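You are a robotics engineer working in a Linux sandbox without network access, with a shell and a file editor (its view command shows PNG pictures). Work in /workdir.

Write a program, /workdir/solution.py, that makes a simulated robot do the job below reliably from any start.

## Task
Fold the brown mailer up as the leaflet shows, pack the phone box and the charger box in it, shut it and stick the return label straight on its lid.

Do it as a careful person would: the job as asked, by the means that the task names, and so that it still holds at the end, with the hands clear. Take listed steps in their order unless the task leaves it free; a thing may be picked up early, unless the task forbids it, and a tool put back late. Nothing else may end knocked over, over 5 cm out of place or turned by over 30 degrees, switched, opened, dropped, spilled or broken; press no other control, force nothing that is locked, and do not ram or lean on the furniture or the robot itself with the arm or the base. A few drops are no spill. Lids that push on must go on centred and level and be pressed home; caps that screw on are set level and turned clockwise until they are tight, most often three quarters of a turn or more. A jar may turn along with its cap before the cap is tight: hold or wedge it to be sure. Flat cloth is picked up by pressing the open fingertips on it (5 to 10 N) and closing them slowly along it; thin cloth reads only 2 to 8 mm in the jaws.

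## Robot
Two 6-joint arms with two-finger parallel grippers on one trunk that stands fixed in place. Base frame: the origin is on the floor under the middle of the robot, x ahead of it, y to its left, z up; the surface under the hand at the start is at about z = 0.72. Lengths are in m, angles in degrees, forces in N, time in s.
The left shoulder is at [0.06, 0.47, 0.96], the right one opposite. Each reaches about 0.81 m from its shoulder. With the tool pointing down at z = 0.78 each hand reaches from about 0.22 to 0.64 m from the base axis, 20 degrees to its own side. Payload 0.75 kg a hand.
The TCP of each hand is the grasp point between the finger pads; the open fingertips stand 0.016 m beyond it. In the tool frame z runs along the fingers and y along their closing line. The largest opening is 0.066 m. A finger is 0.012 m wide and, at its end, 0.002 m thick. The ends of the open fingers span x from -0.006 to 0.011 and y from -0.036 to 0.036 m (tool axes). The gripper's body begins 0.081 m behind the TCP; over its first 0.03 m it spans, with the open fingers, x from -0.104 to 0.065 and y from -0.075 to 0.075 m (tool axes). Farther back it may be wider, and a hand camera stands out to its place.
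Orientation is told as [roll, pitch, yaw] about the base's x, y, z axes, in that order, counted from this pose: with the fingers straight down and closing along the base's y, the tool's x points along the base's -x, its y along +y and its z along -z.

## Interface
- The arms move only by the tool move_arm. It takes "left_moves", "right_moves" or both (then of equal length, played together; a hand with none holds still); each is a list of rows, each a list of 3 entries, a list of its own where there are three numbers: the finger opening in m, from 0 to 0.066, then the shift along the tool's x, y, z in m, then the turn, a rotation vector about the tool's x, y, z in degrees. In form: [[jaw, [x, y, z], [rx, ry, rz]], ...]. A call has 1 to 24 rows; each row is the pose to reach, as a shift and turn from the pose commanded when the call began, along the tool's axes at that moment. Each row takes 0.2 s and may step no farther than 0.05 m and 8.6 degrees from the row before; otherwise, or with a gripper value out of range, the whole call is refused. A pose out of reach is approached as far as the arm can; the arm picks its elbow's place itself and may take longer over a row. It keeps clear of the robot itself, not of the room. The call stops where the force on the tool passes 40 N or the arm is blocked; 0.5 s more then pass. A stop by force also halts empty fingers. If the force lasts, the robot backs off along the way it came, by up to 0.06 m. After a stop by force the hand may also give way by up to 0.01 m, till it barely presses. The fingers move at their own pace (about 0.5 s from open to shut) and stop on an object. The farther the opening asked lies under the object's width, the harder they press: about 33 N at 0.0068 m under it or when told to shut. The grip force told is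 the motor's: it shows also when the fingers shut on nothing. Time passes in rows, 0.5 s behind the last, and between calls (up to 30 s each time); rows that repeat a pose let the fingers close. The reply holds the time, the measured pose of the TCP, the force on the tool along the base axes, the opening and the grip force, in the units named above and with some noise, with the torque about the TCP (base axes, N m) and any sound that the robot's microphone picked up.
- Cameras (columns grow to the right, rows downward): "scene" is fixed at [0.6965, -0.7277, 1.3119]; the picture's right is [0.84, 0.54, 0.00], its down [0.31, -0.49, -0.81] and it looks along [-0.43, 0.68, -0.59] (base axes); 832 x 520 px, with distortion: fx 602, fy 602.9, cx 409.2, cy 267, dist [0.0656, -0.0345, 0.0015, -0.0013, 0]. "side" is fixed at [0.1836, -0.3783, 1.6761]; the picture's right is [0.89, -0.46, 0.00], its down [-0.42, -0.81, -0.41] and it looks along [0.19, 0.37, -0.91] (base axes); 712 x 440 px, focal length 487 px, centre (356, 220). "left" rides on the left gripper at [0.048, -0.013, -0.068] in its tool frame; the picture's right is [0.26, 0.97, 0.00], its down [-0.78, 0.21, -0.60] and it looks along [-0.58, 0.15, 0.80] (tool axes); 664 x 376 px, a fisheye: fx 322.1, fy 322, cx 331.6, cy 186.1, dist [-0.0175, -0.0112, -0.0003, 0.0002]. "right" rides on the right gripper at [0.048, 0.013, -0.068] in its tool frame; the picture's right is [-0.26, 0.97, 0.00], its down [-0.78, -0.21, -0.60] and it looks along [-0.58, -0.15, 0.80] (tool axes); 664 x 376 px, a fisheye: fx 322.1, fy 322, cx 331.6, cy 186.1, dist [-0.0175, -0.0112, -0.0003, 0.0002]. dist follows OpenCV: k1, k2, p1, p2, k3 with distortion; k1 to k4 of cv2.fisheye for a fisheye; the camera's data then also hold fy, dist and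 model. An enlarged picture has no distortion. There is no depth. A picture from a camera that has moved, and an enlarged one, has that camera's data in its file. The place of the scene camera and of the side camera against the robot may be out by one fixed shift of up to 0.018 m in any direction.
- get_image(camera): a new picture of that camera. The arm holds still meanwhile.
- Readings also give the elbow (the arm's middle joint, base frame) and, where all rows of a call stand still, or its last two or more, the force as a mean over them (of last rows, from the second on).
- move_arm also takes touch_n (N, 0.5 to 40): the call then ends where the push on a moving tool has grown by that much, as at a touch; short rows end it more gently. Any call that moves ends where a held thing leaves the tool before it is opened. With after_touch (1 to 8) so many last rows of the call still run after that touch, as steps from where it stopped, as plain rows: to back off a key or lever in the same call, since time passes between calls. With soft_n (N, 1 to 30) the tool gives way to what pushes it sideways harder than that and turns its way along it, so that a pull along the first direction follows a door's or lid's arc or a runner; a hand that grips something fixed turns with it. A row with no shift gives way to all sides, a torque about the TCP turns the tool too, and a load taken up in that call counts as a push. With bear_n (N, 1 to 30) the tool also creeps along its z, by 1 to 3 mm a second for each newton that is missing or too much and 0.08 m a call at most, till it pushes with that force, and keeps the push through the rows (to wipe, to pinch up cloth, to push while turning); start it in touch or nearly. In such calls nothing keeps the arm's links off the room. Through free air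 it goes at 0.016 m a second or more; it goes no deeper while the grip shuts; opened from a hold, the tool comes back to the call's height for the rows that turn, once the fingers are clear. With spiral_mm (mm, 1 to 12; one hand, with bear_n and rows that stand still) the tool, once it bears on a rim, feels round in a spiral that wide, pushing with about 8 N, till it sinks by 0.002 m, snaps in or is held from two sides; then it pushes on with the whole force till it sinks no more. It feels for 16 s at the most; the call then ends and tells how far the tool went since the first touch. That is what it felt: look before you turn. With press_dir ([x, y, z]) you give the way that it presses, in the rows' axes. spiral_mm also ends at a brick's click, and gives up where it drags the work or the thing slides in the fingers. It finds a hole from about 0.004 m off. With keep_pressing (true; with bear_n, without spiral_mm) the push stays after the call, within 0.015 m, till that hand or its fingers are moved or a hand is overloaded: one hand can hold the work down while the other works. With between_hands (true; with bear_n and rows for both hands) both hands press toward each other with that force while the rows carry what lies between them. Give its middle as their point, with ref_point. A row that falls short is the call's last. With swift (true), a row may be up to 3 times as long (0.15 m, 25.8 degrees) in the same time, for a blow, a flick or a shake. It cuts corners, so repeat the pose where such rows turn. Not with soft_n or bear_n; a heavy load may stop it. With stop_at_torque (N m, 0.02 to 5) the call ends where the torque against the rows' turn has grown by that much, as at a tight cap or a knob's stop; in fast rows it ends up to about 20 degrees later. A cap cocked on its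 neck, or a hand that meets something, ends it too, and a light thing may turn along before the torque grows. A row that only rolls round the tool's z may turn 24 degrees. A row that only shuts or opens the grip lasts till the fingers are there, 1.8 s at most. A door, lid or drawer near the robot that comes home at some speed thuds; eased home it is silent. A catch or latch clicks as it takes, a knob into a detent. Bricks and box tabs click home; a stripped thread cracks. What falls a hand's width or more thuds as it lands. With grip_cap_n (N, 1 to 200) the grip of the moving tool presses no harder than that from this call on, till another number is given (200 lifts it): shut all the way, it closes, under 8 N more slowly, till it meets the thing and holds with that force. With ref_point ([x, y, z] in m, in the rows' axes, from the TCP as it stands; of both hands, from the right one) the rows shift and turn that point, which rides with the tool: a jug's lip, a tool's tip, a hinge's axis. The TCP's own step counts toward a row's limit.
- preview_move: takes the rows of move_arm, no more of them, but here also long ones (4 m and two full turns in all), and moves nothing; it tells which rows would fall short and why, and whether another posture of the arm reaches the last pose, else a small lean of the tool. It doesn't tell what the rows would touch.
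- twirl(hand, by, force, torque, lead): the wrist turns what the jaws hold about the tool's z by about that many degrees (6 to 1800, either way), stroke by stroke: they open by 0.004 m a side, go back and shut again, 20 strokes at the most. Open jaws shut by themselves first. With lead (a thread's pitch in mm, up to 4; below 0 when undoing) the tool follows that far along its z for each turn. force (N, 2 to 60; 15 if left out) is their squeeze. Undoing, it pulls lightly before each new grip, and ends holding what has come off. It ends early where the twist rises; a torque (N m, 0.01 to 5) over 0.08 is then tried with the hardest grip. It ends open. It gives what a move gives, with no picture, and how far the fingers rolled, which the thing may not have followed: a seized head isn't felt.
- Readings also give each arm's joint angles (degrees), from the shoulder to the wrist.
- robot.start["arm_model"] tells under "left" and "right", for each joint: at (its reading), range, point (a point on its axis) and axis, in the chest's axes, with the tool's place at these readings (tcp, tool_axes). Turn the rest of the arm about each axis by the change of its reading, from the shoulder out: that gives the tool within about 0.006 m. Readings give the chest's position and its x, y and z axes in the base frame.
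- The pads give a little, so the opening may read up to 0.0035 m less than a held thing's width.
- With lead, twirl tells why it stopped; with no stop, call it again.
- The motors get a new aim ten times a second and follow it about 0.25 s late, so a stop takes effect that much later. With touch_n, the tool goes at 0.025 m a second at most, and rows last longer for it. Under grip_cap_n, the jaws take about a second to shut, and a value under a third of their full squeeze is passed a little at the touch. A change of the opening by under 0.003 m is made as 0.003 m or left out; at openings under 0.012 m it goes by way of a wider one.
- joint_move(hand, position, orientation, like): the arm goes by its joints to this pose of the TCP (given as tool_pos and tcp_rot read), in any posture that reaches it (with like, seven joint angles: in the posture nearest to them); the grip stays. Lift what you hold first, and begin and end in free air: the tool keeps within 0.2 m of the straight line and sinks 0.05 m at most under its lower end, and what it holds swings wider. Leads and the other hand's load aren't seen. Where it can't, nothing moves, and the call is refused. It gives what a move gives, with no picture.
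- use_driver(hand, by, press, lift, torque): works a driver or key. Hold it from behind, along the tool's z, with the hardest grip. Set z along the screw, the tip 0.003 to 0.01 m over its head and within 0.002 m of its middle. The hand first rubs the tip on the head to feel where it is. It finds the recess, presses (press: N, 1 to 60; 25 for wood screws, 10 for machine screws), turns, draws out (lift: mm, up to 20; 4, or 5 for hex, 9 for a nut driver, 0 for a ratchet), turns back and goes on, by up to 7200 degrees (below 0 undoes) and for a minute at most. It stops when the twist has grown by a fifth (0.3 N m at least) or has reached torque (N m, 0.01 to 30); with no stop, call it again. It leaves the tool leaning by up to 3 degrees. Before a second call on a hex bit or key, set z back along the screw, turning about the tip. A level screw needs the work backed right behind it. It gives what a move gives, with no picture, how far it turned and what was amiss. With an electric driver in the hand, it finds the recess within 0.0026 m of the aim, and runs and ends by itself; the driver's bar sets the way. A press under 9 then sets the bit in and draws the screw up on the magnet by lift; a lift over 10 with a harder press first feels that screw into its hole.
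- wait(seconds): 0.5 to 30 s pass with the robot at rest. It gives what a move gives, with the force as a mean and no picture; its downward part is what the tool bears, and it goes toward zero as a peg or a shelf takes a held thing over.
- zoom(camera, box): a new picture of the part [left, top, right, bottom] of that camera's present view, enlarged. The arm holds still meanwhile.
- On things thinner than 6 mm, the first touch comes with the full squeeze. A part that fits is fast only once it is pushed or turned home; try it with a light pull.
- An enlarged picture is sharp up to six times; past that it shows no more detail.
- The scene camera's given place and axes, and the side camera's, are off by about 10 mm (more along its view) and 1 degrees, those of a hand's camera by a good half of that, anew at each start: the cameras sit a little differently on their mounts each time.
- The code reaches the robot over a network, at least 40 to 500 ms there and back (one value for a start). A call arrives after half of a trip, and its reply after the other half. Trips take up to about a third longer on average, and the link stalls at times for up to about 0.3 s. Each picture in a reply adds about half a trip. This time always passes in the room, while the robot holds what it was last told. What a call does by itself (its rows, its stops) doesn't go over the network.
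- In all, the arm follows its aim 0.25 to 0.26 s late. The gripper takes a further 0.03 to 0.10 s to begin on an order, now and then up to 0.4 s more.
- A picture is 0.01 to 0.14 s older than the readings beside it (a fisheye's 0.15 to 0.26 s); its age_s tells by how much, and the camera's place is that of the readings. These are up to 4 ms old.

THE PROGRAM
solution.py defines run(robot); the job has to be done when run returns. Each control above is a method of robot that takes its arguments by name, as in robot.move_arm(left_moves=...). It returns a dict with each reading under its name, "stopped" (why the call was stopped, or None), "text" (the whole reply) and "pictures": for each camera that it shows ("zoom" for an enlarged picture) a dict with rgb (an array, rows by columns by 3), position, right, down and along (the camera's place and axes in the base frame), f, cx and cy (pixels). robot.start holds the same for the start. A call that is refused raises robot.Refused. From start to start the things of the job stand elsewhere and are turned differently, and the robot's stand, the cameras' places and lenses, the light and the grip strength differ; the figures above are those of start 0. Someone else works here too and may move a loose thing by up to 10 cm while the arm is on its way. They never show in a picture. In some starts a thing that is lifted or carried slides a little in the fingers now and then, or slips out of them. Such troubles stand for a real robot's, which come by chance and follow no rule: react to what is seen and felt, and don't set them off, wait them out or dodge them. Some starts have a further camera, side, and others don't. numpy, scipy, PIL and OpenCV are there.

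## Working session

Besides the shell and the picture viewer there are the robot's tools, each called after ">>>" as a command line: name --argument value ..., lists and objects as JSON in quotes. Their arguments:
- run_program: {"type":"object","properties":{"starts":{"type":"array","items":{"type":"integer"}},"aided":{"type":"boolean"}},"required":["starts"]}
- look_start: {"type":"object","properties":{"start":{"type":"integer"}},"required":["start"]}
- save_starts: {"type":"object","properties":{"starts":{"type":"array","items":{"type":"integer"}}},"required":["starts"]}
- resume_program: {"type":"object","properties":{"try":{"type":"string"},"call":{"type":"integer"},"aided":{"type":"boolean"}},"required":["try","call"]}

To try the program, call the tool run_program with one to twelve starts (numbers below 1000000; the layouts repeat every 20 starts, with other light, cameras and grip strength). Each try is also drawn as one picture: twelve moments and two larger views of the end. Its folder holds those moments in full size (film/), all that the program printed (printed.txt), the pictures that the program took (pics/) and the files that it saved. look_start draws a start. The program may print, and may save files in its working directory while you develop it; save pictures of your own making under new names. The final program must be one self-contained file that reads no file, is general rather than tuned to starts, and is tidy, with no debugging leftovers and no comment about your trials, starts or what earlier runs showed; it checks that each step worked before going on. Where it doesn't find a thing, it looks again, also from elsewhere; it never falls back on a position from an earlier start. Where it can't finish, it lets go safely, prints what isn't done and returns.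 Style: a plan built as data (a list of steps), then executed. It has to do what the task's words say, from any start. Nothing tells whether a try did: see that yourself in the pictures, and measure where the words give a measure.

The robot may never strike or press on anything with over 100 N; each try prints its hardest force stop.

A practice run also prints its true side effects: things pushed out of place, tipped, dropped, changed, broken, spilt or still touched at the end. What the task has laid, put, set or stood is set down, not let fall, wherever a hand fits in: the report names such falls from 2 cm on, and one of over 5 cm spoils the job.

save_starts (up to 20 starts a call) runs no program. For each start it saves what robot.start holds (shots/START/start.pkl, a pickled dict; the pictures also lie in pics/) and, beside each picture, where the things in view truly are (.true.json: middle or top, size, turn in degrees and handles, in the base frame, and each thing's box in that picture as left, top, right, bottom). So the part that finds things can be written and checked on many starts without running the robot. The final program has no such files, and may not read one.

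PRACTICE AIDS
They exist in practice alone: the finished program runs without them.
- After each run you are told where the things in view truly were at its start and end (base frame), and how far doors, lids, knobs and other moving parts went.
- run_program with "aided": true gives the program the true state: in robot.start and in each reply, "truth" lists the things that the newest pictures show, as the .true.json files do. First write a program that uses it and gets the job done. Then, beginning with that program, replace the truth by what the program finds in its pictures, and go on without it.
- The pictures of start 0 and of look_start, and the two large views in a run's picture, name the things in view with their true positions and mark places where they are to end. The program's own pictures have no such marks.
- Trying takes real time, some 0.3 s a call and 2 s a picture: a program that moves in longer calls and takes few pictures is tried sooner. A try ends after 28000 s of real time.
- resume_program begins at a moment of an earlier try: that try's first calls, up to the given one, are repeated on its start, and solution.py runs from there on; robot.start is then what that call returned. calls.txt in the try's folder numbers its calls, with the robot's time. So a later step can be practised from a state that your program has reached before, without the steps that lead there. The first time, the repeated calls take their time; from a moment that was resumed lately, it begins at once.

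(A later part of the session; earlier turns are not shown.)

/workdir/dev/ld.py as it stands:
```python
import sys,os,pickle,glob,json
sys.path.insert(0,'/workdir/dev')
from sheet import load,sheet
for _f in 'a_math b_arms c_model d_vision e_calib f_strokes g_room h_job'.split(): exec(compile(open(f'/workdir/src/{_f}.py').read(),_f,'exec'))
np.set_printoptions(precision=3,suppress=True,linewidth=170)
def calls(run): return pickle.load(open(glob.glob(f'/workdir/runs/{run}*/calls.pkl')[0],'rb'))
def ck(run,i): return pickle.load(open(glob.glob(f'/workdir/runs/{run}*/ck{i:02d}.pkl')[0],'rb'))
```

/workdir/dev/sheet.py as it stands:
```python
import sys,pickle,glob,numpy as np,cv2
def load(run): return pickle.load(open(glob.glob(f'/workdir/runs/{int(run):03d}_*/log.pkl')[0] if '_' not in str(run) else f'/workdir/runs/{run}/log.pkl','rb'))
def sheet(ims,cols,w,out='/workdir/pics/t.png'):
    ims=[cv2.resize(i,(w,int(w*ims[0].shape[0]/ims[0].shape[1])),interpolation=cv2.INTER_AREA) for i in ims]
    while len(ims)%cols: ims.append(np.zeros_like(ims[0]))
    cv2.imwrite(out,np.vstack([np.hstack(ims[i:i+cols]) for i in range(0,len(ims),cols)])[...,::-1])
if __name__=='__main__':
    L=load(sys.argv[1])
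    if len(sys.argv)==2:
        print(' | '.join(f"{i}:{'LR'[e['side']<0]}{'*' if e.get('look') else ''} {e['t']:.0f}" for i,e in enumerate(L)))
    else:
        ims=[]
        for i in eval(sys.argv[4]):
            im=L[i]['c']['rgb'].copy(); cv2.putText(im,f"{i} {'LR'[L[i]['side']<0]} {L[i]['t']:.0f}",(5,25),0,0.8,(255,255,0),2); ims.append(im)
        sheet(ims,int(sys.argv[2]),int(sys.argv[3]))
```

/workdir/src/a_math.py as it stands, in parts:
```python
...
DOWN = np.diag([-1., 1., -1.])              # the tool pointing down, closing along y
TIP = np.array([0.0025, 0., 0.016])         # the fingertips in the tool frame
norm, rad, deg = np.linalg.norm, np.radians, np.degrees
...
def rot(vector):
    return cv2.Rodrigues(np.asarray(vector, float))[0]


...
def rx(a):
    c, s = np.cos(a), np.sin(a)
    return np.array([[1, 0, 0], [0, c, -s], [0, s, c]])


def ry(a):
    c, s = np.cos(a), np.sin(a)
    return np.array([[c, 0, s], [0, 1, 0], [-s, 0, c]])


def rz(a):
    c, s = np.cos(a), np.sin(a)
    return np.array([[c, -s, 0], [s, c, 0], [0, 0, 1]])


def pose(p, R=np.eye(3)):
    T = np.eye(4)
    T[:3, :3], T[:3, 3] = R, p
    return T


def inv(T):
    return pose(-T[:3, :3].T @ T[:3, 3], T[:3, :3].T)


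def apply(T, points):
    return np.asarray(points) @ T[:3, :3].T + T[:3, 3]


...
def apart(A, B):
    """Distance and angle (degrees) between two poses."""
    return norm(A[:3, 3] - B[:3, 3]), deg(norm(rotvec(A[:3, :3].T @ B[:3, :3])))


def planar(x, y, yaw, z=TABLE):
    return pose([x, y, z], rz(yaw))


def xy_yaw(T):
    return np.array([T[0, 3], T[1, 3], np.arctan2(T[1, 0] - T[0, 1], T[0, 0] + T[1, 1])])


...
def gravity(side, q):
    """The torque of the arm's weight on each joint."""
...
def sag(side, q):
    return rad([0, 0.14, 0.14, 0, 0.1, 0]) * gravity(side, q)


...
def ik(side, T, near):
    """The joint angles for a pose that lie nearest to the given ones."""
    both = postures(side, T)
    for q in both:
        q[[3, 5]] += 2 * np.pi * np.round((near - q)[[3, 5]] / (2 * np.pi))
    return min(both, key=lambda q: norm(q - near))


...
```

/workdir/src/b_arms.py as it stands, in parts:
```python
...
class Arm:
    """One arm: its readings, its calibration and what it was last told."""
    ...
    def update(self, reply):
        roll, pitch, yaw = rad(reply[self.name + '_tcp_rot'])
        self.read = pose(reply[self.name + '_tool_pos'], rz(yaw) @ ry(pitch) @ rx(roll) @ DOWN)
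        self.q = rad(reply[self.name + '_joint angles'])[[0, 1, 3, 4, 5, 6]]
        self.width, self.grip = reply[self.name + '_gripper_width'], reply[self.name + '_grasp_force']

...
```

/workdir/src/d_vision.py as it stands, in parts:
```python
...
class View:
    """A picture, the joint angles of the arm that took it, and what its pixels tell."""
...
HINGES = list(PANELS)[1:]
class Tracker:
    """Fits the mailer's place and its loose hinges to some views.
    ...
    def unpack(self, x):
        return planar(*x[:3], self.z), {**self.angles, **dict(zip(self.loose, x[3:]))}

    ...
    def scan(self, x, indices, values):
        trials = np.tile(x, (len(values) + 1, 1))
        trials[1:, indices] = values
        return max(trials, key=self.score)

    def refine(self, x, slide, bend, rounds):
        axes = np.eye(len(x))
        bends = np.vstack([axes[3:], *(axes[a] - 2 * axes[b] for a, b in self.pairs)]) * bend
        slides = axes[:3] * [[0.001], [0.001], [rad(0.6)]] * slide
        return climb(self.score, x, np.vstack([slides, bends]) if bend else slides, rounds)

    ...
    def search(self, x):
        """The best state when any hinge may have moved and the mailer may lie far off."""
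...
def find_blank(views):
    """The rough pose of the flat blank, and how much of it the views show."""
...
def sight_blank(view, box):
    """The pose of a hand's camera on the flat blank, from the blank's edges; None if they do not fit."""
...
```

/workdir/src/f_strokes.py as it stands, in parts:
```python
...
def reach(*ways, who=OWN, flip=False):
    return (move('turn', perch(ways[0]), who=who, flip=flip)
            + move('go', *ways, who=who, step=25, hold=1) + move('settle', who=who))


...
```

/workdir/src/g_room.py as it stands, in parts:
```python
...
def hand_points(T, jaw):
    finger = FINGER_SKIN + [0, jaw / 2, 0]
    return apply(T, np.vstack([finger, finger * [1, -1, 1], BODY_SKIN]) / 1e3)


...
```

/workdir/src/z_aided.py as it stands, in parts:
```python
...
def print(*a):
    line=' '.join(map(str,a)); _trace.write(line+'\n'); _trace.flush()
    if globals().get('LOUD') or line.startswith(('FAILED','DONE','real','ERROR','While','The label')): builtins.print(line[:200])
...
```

View /workdir/pics/t.png

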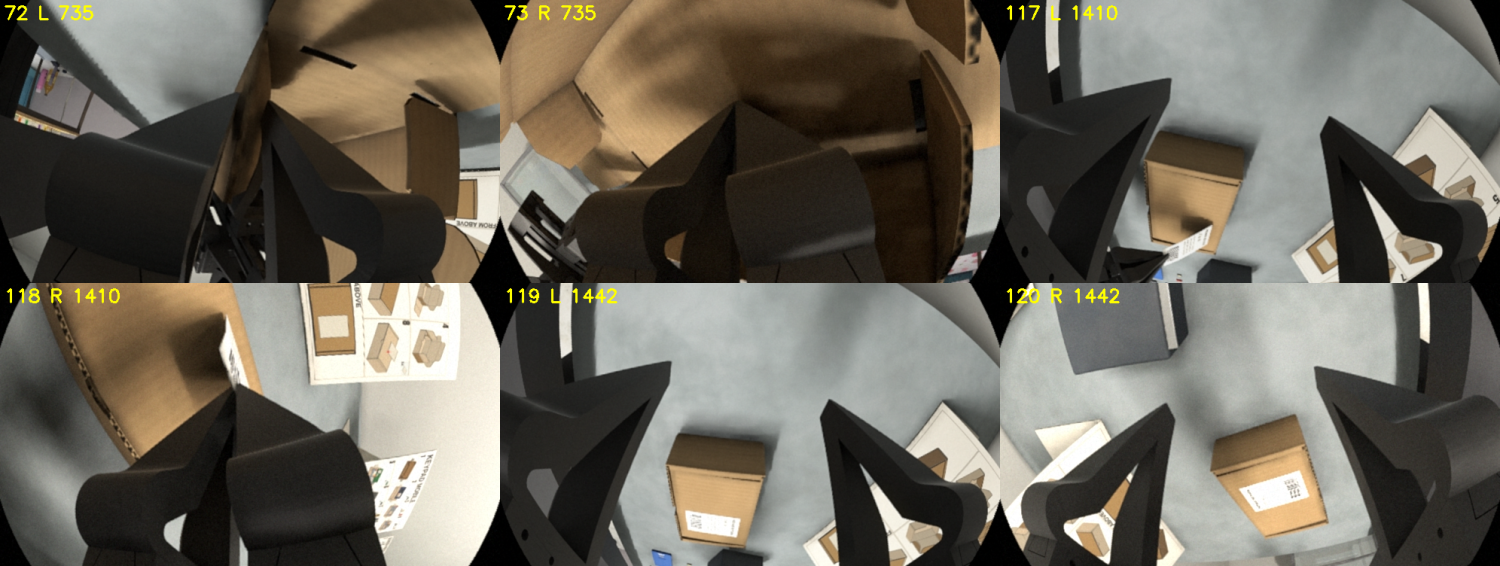

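```bash
cd /workdir; cat >> dev/ld.py <<'E'
def tips(run,t0,t1,i,sides=(1,-1)):
    st=ck(run,i); arms={s:Arm(n) for s,n in ((1,'left'),(-1,'right')) if s in sides}
    for s in arms: arms[s].calibration=st['cal'][s]
    for n,name,tag,kw,r in calls(run):
        if t0<=r['time']<=t1:
            out=''
            for s,a in arms.items():
                a.update(r); out+=f" {a.name[0]} {(apply(inv(st['job']['box'])@a.pose(),TIP)*1e3).round(1)} F{np.round(r[a.name+'_contact_force'])} w{a.width*1e3:.1f}"
            print(n,round(r['time']),out)
E
cat > /tmp/a.py <<'E'
exec(open('/workdir/dev/ld.py').read())
tips('076_start5',1326,1338,16)
seen=set()
for f in sorted(glob.glob('/workdir/runs/*/calls.pkl')):
    for n,name,tag,kw,r in pickle.load(open(f,'rb')):
        m=re.search(r'(left|right) hand out of reach: row (\d+) \(row \d+: the arm would meet[^;]*; short by ([\d.]+)',r['text'])
        if m:
            a=Arm(m[1]); a.update(r); key=(f,m[1],tag,round(r['time']/20))
            if key in seen: continue
            seen.add(key); P=hand_points(a.read,a.width*1e3); d=np.hypot(np.maximum(P[:,0]-0.175,0),np.maximum(P[:,2]-0.835,0)); k=d.argmin()
            print(f.split('/')[-2],tag[:22],m[1],m[2],m[3],'gap',round(d[k]*1e3),'at',(P[k]*1e3).round(),'tool',(apply(inv(a.read),P[k])*1e3).round(),'down in tool',(-a.read[2,:3]).round(2), '-x',(-a.read[0,:3]).round(2))
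E
python3 /tmp/a.py
```

```text
756 1327  l [  1.  117.   24.4] F[-3.  3.  2.] w50.0 r [   1.4 -116.7   24. ] F[-2. -2.  2.] w50.0
757 1328  l [  0.6 115.5  25. ] F[-3.  3.  2.] w50.0 r [  -0.  -116.1   24.9] F[ 0.  1. -3.] w50.0
758 1330  l [ -1.4 103.5  23.7] F[-3. 16.  3.] w50.0 r [  -4.1 -104.2   22. ] F[ -4. -16.   2.] w50.0
759 1332  l [25.3 93.6 24.4] F[-4. 17.  2.] w50.0 r [  23.9 -114.4   24.1] F[ -5. -15.   2.] w50.0
760 1333  l [ 22.5 103.   24.9] F[ 4. -4. -4.] w50.0 r [  25.7 -127.9   23.8] F[ 4.  3. -4.] w50.0
761 1335  l [  7.5 182.6 145.4] F[ 4. -3. -2.] w50.0 r [  13.3 -206.4  145.1] F[ 4.  2. -2.] w50.0
762 1336  l [  5.8 184.6 145.1] F[ 3. -1. -2.] w65.9 r [  12.2 -207.3  145.2] F[ 4.  4. -1.] w50.0
763 1338  l [ 21.8 238.  166.9] F[-4.  3. -1.] w65.9 r [  12.1 -207.5  145.2] F[ 4.  2. -1.] w50.0
```

```bash
cd /workdir; cat > /tmp/a.py <<'E'
exec(open('/workdir/dev/ld.py').read())
seen=set(); first=1
for f in sorted(glob.glob('/workdir/runs/*/calls.pkl')):
    for c in pickle.load(open(f,'rb')):
        if len(c)!=5: continue
        n,name,tag,kw,r=c
        if 'would meet' in r['text'] and first: first=0; print(r['text'][:900])
        m=re.search(r'(left|right) hand out of reach.*?row (\d+): the arm would meet[^;]*; short by ([\d.]+)',r['text'])
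        if m:
            a=Arm(m[1]); a.update(r); key=(f,m[1],tag,round(r['time']/20))
            if key in seen: continue
            seen.add(key); P=hand_points(a.read,a.width*1e3); d=np.hypot(np.maximum(P[:,0]-0.175,0),np.maximum(P[:,2]-0.835,0)); k=d.argmin()
            print(f.split('/')[-2],tag[:22],m[1],m[2],'of',len(kw[m[1]+'_moves']),m[3],'gap',round(d[k]*1e3),'at',(P[k]*1e3).round(),'tool',(apply(inv(a.read),P[k])*1e3).round(),'down in tool',(-a.read[2,:3]).round(2), '-x',(-a.read[0,:3]).round(2))
E
python3 /tmp/a.py
```

```text
time: 850.8
left_tool_pos: [0.3262, 0.3448, 0.8715]
left_tcp_rot: [9.6, -53.6, -93.1]
left_contact_force: [-0.4, -0.8, 1.1]
left_wrist_torque: [0.06, -0.09, 0.05]
left_gripper_width: 0.0032
left_grasp_force: 0.1
left_joint angles: [-8.3, 7.3, 0.0, 143.4, -109.1, -59.1, 27.8]
left_elbow: [0.156, 0.484, 1.2502]
right_tool_pos: [0.3029, 0.1031, 0.7412]
right_tcp_rot: [-22.3, -3.8, 159.5]
right_contact_force: [0.1, 0.7, 17.4]
right_wrist_torque: [0.28, -0.22, -0.01]
right_gripper_width: 0.0
right_grasp_force: 26.0
right_joint angles: [65.4, 57.5, 0.0, 61.5, 8.0, 39.3, -98.6]
right_elbow: [0.179, -0.211, 1.071]
right hand out of reach, approached as far as the arm can: row 8 (row 8: the arm would meet the robot's body; short by 0.009 m and 1.0 degrees)
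right joints allow a turn about the tool's z of: [270.0, 0.0]
chest position: [0.0, 0.0, 0.96]
chest axes: [[1.0, 0.0, 0.0001], [0.0, 1.0, -0.
064_start4 fold the left ears in right 8 of 9 0.009 gap 10 at [185.  84. 834.] tool [-110.   22. -102.] down in tool [0.07 0.38 0.92] -x [-0.93  0.35 -0.08]
064_start4 roll the left side ove right 6 of 8 0.008 gap 6 at [181.  75. 834.] tool [-110.   22. -102.] down in tool [0.07 0.37 0.92] -x [-0.93  0.36 -0.08]
064_start4 roll the left side ove right 6 of 8 0.008 gap 8 at [183.  74. 834.] tool [-110.   22. -101.] down in tool [0.07 0.38 0.92] -x [-0.93  0.36 -0.08]
065_start4 roll the left side ove right 6 of 8 0.008 gap 6 at [181.  76. 835.] tool [-110.   22. -101.] down in tool [0.07 0.38 0.92] -x [-0.93  0.37 -0.08]
066_start4 roll the left side ove right 6 of 8 0.008 gap 7 at [182.  75. 835.] tool [-110.   22. -102.] down in tool [0.08 0.38 0.92] -x [-0.93  0.37 -0.07]
067_start4 roll the left side ove right 6 of 8 0.008 gap 7 at [182.  75. 834.] tool [-110.   22. -102.] down in tool [0.07 0.38 0.92] -x [-0.93  0.36 -0.08]
068_start4 roll the left side ove right 6 of 8 0.008 gap 6 at [181.  76. 835.] tool [-110.   22. -101.] down in tool [0.07 0.38 0.92] -x [-0.93  0.37 -0.08]
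069_start4 roll the left side ove right 6 of 8 0.008 gap 7 at [182.  75. 834.] tool [-110.   22. -102.] down in tool [0.07 0.38 0.92] -x [-0.93  0.37 -0.08]
070_start4 roll the left side ove right 6 of 8 0.008 gap 6 at [181.  75. 834.] tool [-110.   22. -101.] down in tool [0.07 0.38 0.92] -x [-0.93  0.36 -0.07]
074_start17 raise the front wall left 9 of 10 0.021 gap 0 at [174.  21. 829.] tool [ 50. -30. -66.] down in tool [0.07 0.06 1.  ] -x [ 0.99  0.1  -0.07]
074_start17 raise the front wall left 9 of 10 0.011 gap 0 at [174.  49. 818.] tool [ 65. -26. -66.] down in tool [0.07 0.05 1.  ] -x [ 1.   -0.04 -0.06]
074_start17 raise the front wall left 9 of 10 0.01 gap 0 at [175.  48. 832.] tool [ 65. -30. -83.] down in tool [0.06 0.05 1.  ] -x [ 1.   -0.04 -0.06]
074_start17 raise the front wall left 1 of 2 0.006 gap 1 at [176.  53. 832.] tool [ 65. -30. -91.] down in tool [0.06 0.05 1.  ] -x [ 1.   -0.07 -0.06]
074_start6 fold the right ears in right 18 of 19 0.004 gap 20 at [ 195. -170.  828.] tool [ 20.  62. -99.] down in tool [0.29 0.05 0.96] -x [ 0.23  0.97 -0.12]
074_start6 fold the right ears in left 8 of 9 0.006 gap 13 at [188.  75. 836.] tool [-110.  -22. -116.] down in tool [-0.01 -0.36  0.93] -x [-1.    0.   -0.01]
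074_start6 fold the right ears in right 7 of 8 0.011 gap 13 at [ 188. -213.  823.] tool [ 20.  62. -79.] down in tool [ 0.71 -0.16  0.68] -x [0.06 0.98 0.18]
074_start9 fold the right ears in right 1 of 2 0.008 gap 18 at [ 193. -161.  806.] tool [ 20.  62. -79.] down in tool [ 0.71 -0.06  0.7 ] -x [0.07 1.   0.02]
075_start17 raise the back wall left 2 of 8 0.009 gap 3 at [162. 329. 838.] tool [-3. 27. 16.] down in tool [-0.14  0.06  0.99] -x [-0.04  1.   -0.07]
075_start17 raise the back wall left 1 of 13 0.025 gap 2 at [162. 329. 837.] tool [-3. 27. 16.] down in tool [-0.13  0.07  0.99] -x [-0.04  1.   -0.07]
076_start5 fold the left ears in left 6 of 8 0.017 gap 9 at [184. 225. 836.] tool [ 20. -62. -79.] down in tool [0.69 0.14 0.71] -x [ 0.01 -0.98  0.18]
076_start5 fold the left ears in left 7 of 8 0.005 gap 14 at [189. 179. 836.] tool [-15. -62. -79.] down in tool [0.69 0.13 0.71] -x [-0.02 -0.98  0.19]
076_start5 stick the label on right 1 of 5 0.014 gap 8 at [179. -52. 842.] tool [ -32.  -32. -126.] down in tool [ 0.01 -0.84  0.55] -x [-0.03 -0.55 -0.84]
076_start5 stick the label on right 1 of 1 0.016 gap 7 at [178. -53. 841.] tool [ -32.  -32. -126.] down in tool [ 0.01 -0.84  0.55] -x [-0.03 -0.55 -0.84]
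```

```bash
cd /workdir; cat > dev/v6.py <<'E'
exec(open('/workdir/dev/ld.py').read()); import time
rng=np.random.default_rng(0)
steps=np.arange(-0.04,0.041,0.02); SH=np.array(list(product(steps,steps,rad([-8,0,8]))))
for run in sys.argv[1:]:
    L=load(run); box=ck(run,1)['job']['box']; arms={s:Arm(n) for s,n in ((1,'left'),(-1,'right'))}
    k=[i for i,e in enumerate(L) if e.get('look')][0]
    def V(e): a=arms[e['side']]; a.q=e['q']; return View(e['c'],a)
    B,share=find_blank([V(L[k]),V(L[k+1])]); print(run,k,'rough',((xy_yaw(B)-xy_yaw(box))*[1e3,1e3,57.3]).round(),round(share,2))
    views=[V(e) for e in L[k-16:k]]
    ref=[sight_blank(v,box) for v in views]
    for name,b in (('rough',B),('pert',box@planar(0.03,-0.03,0.12,0))):
        t0=time.time(); o1=o2=''
        for v,r in zip(views,ref):
            def mark(s): return '-' if s is None else '?' if r is None else 'o' if apart(s,r)[0]<0.002 else 'X'
            o1+=mark(sight_blank(v,b))
            tr=Tracker([v],b,dict.fromkeys(HINGES,0.),{},[]); x=tr.refine(tr.scan(tr.before,[0,1,2],tr.before+SH),12,0,3)
            o2+=mark(sight_blank(v,tr.unpack(x)[0]))
        print('  ',name,o1,o2,round(time.time()-t0))
E
python3 dev/v6.py 076_start3 076_start5 076_start6 074_start17 074_start18 074_start2 074_start9
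```

```text
076_start3 38 rough [32. 14. -5.] 0.7
   rough oooooooooooooooo oooooo-ooooooo-o 4
   pert oooooooooo-ooooo oooooo-ooooooo-o 4
076_start5 38 rough [ 6. 10. -1.] 0.75
   rough oooooooooooooooo oooooooooooooo-o 4
   pert oooooooooooooooo oooooooooooooo-o 4
076_start6 18 rough [20. 27. -2.] 0.73
   rough oooooooooo-ooooo oooooooooo-ooooo 4
   pert ooooo-oooo-ooooo oooooooooo-ooooo 4
074_start17 16 rough [ -7. -10.  -4.] 0.71
   rough oooooooooooooooo oooooo-ooooooooo 5
   pert ooooooo-oo-ooooo oooooo-ooooooooo 5
074_start18 16 rough [  7. -17.  -2.] 0.8
   rough oo-ooooooooooooo oo-ooooooooooo-o 4
   pert oo-oooooo-oooooo oo-ooooooooooo-o 5
074_start2 16 rough [16.  3.  4.] 0.62
   rough oooooooooooooooo oooooooooooooo-o 6
   pert oooooooooooooooo oooooooooooooo-o 4
074_start9 16 rough [15. -4.  1.] 0.74
   rough oooooooooooooooo oooooooooooooooo 5
   pert oooooooooooooooo oooooooooooooooo 4
```

```bash
cd /workdir; cat > dev/fr.py <<'E'
exec(open('/workdir/dev/ld.py').read())
for run in sys.argv[1:]:
    C=calls(run); arms={s:Arm(n) for s,n in ((1,'left'),(-1,'right'))}; cmd={}; D={1:[],-1:[]}; prevq={}; prevc={}
    for n,name,tag,kw,r in C:
        for s,a in arms.items():
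            a.update(r); moved=False
            if name=='joint_move' and kw['hand']==a.name:
                ro,p,y=rad(kw['orientation']); cmd[s]=pose(kw['position'],rz(y)@ry(p)@rx(ro)@DOWN); moved='j'; last=None
            elif a.name+'_moves' in kw and s in cmd:
                rows=[cmd[s]]+[cmd[s]@pose(w[1],rot(rad(w[2]))) for w in kw[a.name+'_moves']]; cmd[s]=rows[-1]; moved='m'
            if r['stopped'] or 'out of reach' in r['text']: cmd.pop(s,None); continue
            q=ik(s,a.read,a.q)
            if moved and s in cmd:
                qc=ik(s,cmd[s],a.q)
                if moved=='j': d=q-prevq[s]; ok=np.abs(d)>rad(3)
                else:
                    Q=np.array([ik(s,T,a.q) for T in rows]); d=np.zeros(6); ok=np.zeros(6,bool)
                    for j in range(6):
                        far=np.nonzero(np.abs(Q[:,j]-Q[-1,j])>rad(2))[0]
                        if len(far): d[j]=Q[-1,j]-Q[far[-1],j]; ok[j]=((Q[-1,j]-Q[far[-1]:,j])*np.sign(d[j])>=-1e-4).all()
                if a.read[2,3]>0.81 and a.grip<40 and not 'pack' in tag: D[s].append((deg(qc-q+sag(s,q)),np.sign(d)*ok,gravity(s,q),moved=='j'))
            prevq[s]=q
    for s in D:
        E,S,G,J=(np.array(p) for p in zip(*D[s]))
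        for mode in (0,1):
            out=''
            for j in range(6):
                m=(S[:,j]!=0)&(J==mode)
                if m.sum()<5: out+=' |      -      '; continue
                A=np.c_[S[m,j],np.ones(m.sum())]; x=np.linalg.lstsq(A,E[m,j],rcond=None)[0]; out+=f' | {x[0]:.2f} {x[1]:+.2f} ~{(E[m,j]-A@x).std():.2f}'
            print(run,s,'mj'[mode],out)
E
python3 dev/fr.py 076_start3 076_start5 076_start6 074_start17 074_start18 074_start2 074_start9
```

```text
076_start3 1 m  | 0.23 +0.12 ~0.17 | 0.60 +0.02 ~0.17 | 0.35 +0.02 ~0.21 | 0.19 +0.10 ~0.23 | 0.13 -0.04 ~0.26 | 0.37 +0.10 ~0.30
076_start3 1 j  | 0.23 +0.01 ~0.10 | 0.52 -0.01 ~0.19 | 0.46 -0.01 ~0.09 | 0.25 +0.11 ~0.17 | 0.21 -0.00 ~0.13 | 0.40 +0.01 ~0.22
076_start3 -1 m  | 0.25 -0.00 ~0.17 | 0.74 -0.00 ~0.15 | 0.48 +0.01 ~0.20 | 0.36 +0.08 ~0.42 | 0.17 -0.07 ~0.21 | 0.48 -0.02 ~0.44
076_start3 -1 j  | 0.18 -0.05 ~0.11 | 0.63 -0.02 ~0.19 | 0.53 -0.08 ~0.14 | 0.16 +0.04 ~0.23 | 0.22 +0.02 ~0.17 | 0.42 -0.04 ~0.22
076_start5 1 m  | 0.29 +0.03 ~0.16 | 0.69 +0.02 ~0.14 | 0.46 -0.06 ~0.22 | 0.15 +0.01 ~0.28 | 0.10 +0.05 ~0.19 | 0.33 +0.07 ~0.30
076_start5 1 j  | 0.26 +0.02 ~0.15 | 0.56 -0.06 ~0.10 | 0.45 -0.01 ~0.14 | 0.26 +0.08 ~0.18 | 0.21 -0.05 ~0.22 | 0.38 +0.02 ~0.21
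076_start5 -1 m  | 0.28 +0.07 ~0.13 | 0.69 +0.03 ~0.14 | 0.51 -0.06 ~0.19 | 0.10 +0.11 ~0.35 | 0.16 -0.01 ~0.23 | 0.37 -0.05 ~0.35
076_start5 -1 j  | 0.28 -0.01 ~0.09 | 0.56 -0.01 ~0.24 | 0.47 -0.03 ~0.14 | 0.23 +0.04 ~0.23 | 0.20 -0.00 ~0.17 | 0.42 +0.02 ~0.24
076_start6 1 m  |      -       |      -       |      -       |      -       |      -       |      -      
076_start6 1 j  | 0.29 +0.04 ~0.13 | 0.23 -0.23 ~0.08 | 0.26 +0.26 ~0.04 | 0.42 -0.06 ~0.10 | 0.22 +0.03 ~0.11 | 0.62 +0.11 ~0.16
076_start6 -1 m  | 0.11 +0.06 ~0.15 | 0.98 -0.02 ~0.26 | 0.84 +0.10 ~0.24 | 0.23 +0.11 ~0.18 | 0.35 -0.08 ~0.24 | 0.44 -0.02 ~0.23
076_start6 -1 j  | 0.22 -0.05 ~0.06 | 0.66 -0.09 ~0.12 | 0.60 +0.01 ~0.19 | 0.26 +0.11 ~0.16 | 0.13 -0.04 ~0.27 | 0.35 +0.04 ~0.17
074_start17 1 m  | 0.21 -0.21 ~0.11 | 0.34 -0.34 ~0.19 | 0.25 +0.25 ~0.17 | 0.11 +0.11 ~0.17 | 0.00 -0.00 ~0.14 | 0.14 -0.14 ~0.20
074_start17 1 j  | 0.35 -0.04 ~0.10 | 0.58 -0.03 ~0.05 | 0.47 +0.00 ~0.11 | 0.10 +0.06 ~0.17 | 0.08 -0.06 ~0.14 | 0.48 -0.00 ~0.23
074_start17 -1 m  | 0.27 +0.00 ~0.11 | 0.61 +0.04 ~0.16 | 0.50 +0.00 ~0.15 | 0.52 -0.28 ~0.31 | 0.15 -0.10 ~0.07 | 0.23 -0.03 ~0.44
074_start17 -1 j  | 0.22 +0.03 ~0.05 | 0.55 +0.02 ~0.08 | 0.49 +0.03 ~0.12 | 0.15 +0.08 ~0.18 | 0.16 -0.07 ~0.15 | 0.42 +0.04 ~0.24
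074_start18 1 m  | 0.26 -0.09 ~0.18 | 0.31 -0.31 ~0.18 | 0.40 -0.00 ~0.22 | -0.02 +0.05 ~0.10 | 0.08 +0.06 ~0.23 | 0.26 +0.01 ~0.40
074_start18 1 j  | 0.35 -0.01 ~0.08 | 0.54 +0.01 ~0.10 | 0.47 -0.04 ~0.12 | 0.17 +0.06 ~0.18 | 0.23 -0.04 ~0.16 | 0.41 +0.05 ~0.18
074_start18 -1 m  | 0.31 +0.02 ~0.16 | 0.56 -0.09 ~0.19 | 0.45 -0.00 ~0.22 | 0.14 +0.06 ~0.33 | 0.11 +0.11 ~0.20 | 0.34 -0.05 ~0.27
074_start18 -1 j  | 0.35 -0.03 ~0.07 | 0.44 +0.04 ~0.09 | 0.49 -0.04 ~0.12 | 0.26 +0.08 ~0.21 | 0.20 -0.02 ~0.17 | 0.49 -0.01 ~0.19
074_start2 1 m  | 0.43 +0.09 ~0.15 | 1.46 +0.75 ~0.44 | 0.44 +0.07 ~0.29 | 0.12 -0.03 ~0.27 | 0.16 -0.02 ~0.28 | 0.34 +0.01 ~0.35
074_start2 1 j  | 0.26 -0.02 ~0.09 | 0.58 -0.05 ~0.11 | 0.50 -0.00 ~0.13 | 0.27 +0.13 ~0.19 | 0.22 -0.05 ~0.17 | 0.45 -0.06 ~0.22
074_start2 -1 m  | 0.32 -0.03 ~0.17 | 0.67 -0.06 ~0.18 | 0.47 +0.08 ~0.24 | -0.02 +0.15 ~0.24 | 0.21 -0.04 ~0.25 | 0.18 -0.17 ~0.31
074_start2 -1 j  | 0.27 -0.03 ~0.13 | 0.51 +0.11 ~0.32 | 0.53 -0.01 ~0.14 | 0.19 +0.06 ~0.19 | 0.24 -0.04 ~0.21 | 0.39 +0.01 ~0.19
074_start9 1 m  | 0.39 +0.03 ~0.16 | 0.90 +0.24 ~0.48 | 0.39 -0.11 ~0.27 | 0.19 +0.03 ~0.16 | 0.07 +0.12 ~0.27 | 0.40 +0.01 ~0.26
074_start9 1 j  | 0.30 -0.02 ~0.10 | 0.65 -0.02 ~0.22 | 0.56 +0.03 ~0.15 | 0.25 +0.09 ~0.17 | 0.17 -0.08 ~0.20 | 0.51 -0.01 ~0.21
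074_start9 -1 m  | 0.24 +0.01 ~0.15 | 0.64 +0.01 ~0.24 | 0.51 -0.03 ~0.27 | 0.06 +0.04 ~0.37 | 0.14 -0.08 ~0.28 | 0.35 -0.05 ~0.39
074_start9 -1 j  | 0.19 -0.04 ~0.14 | 0.62 -0.02 ~0.16 | 0.49 -0.02 ~0.18 | 0.18 +0.04 ~0.22 | 0.21 -0.03 ~0.19 | 0.42 +0.03 ~0.27
```

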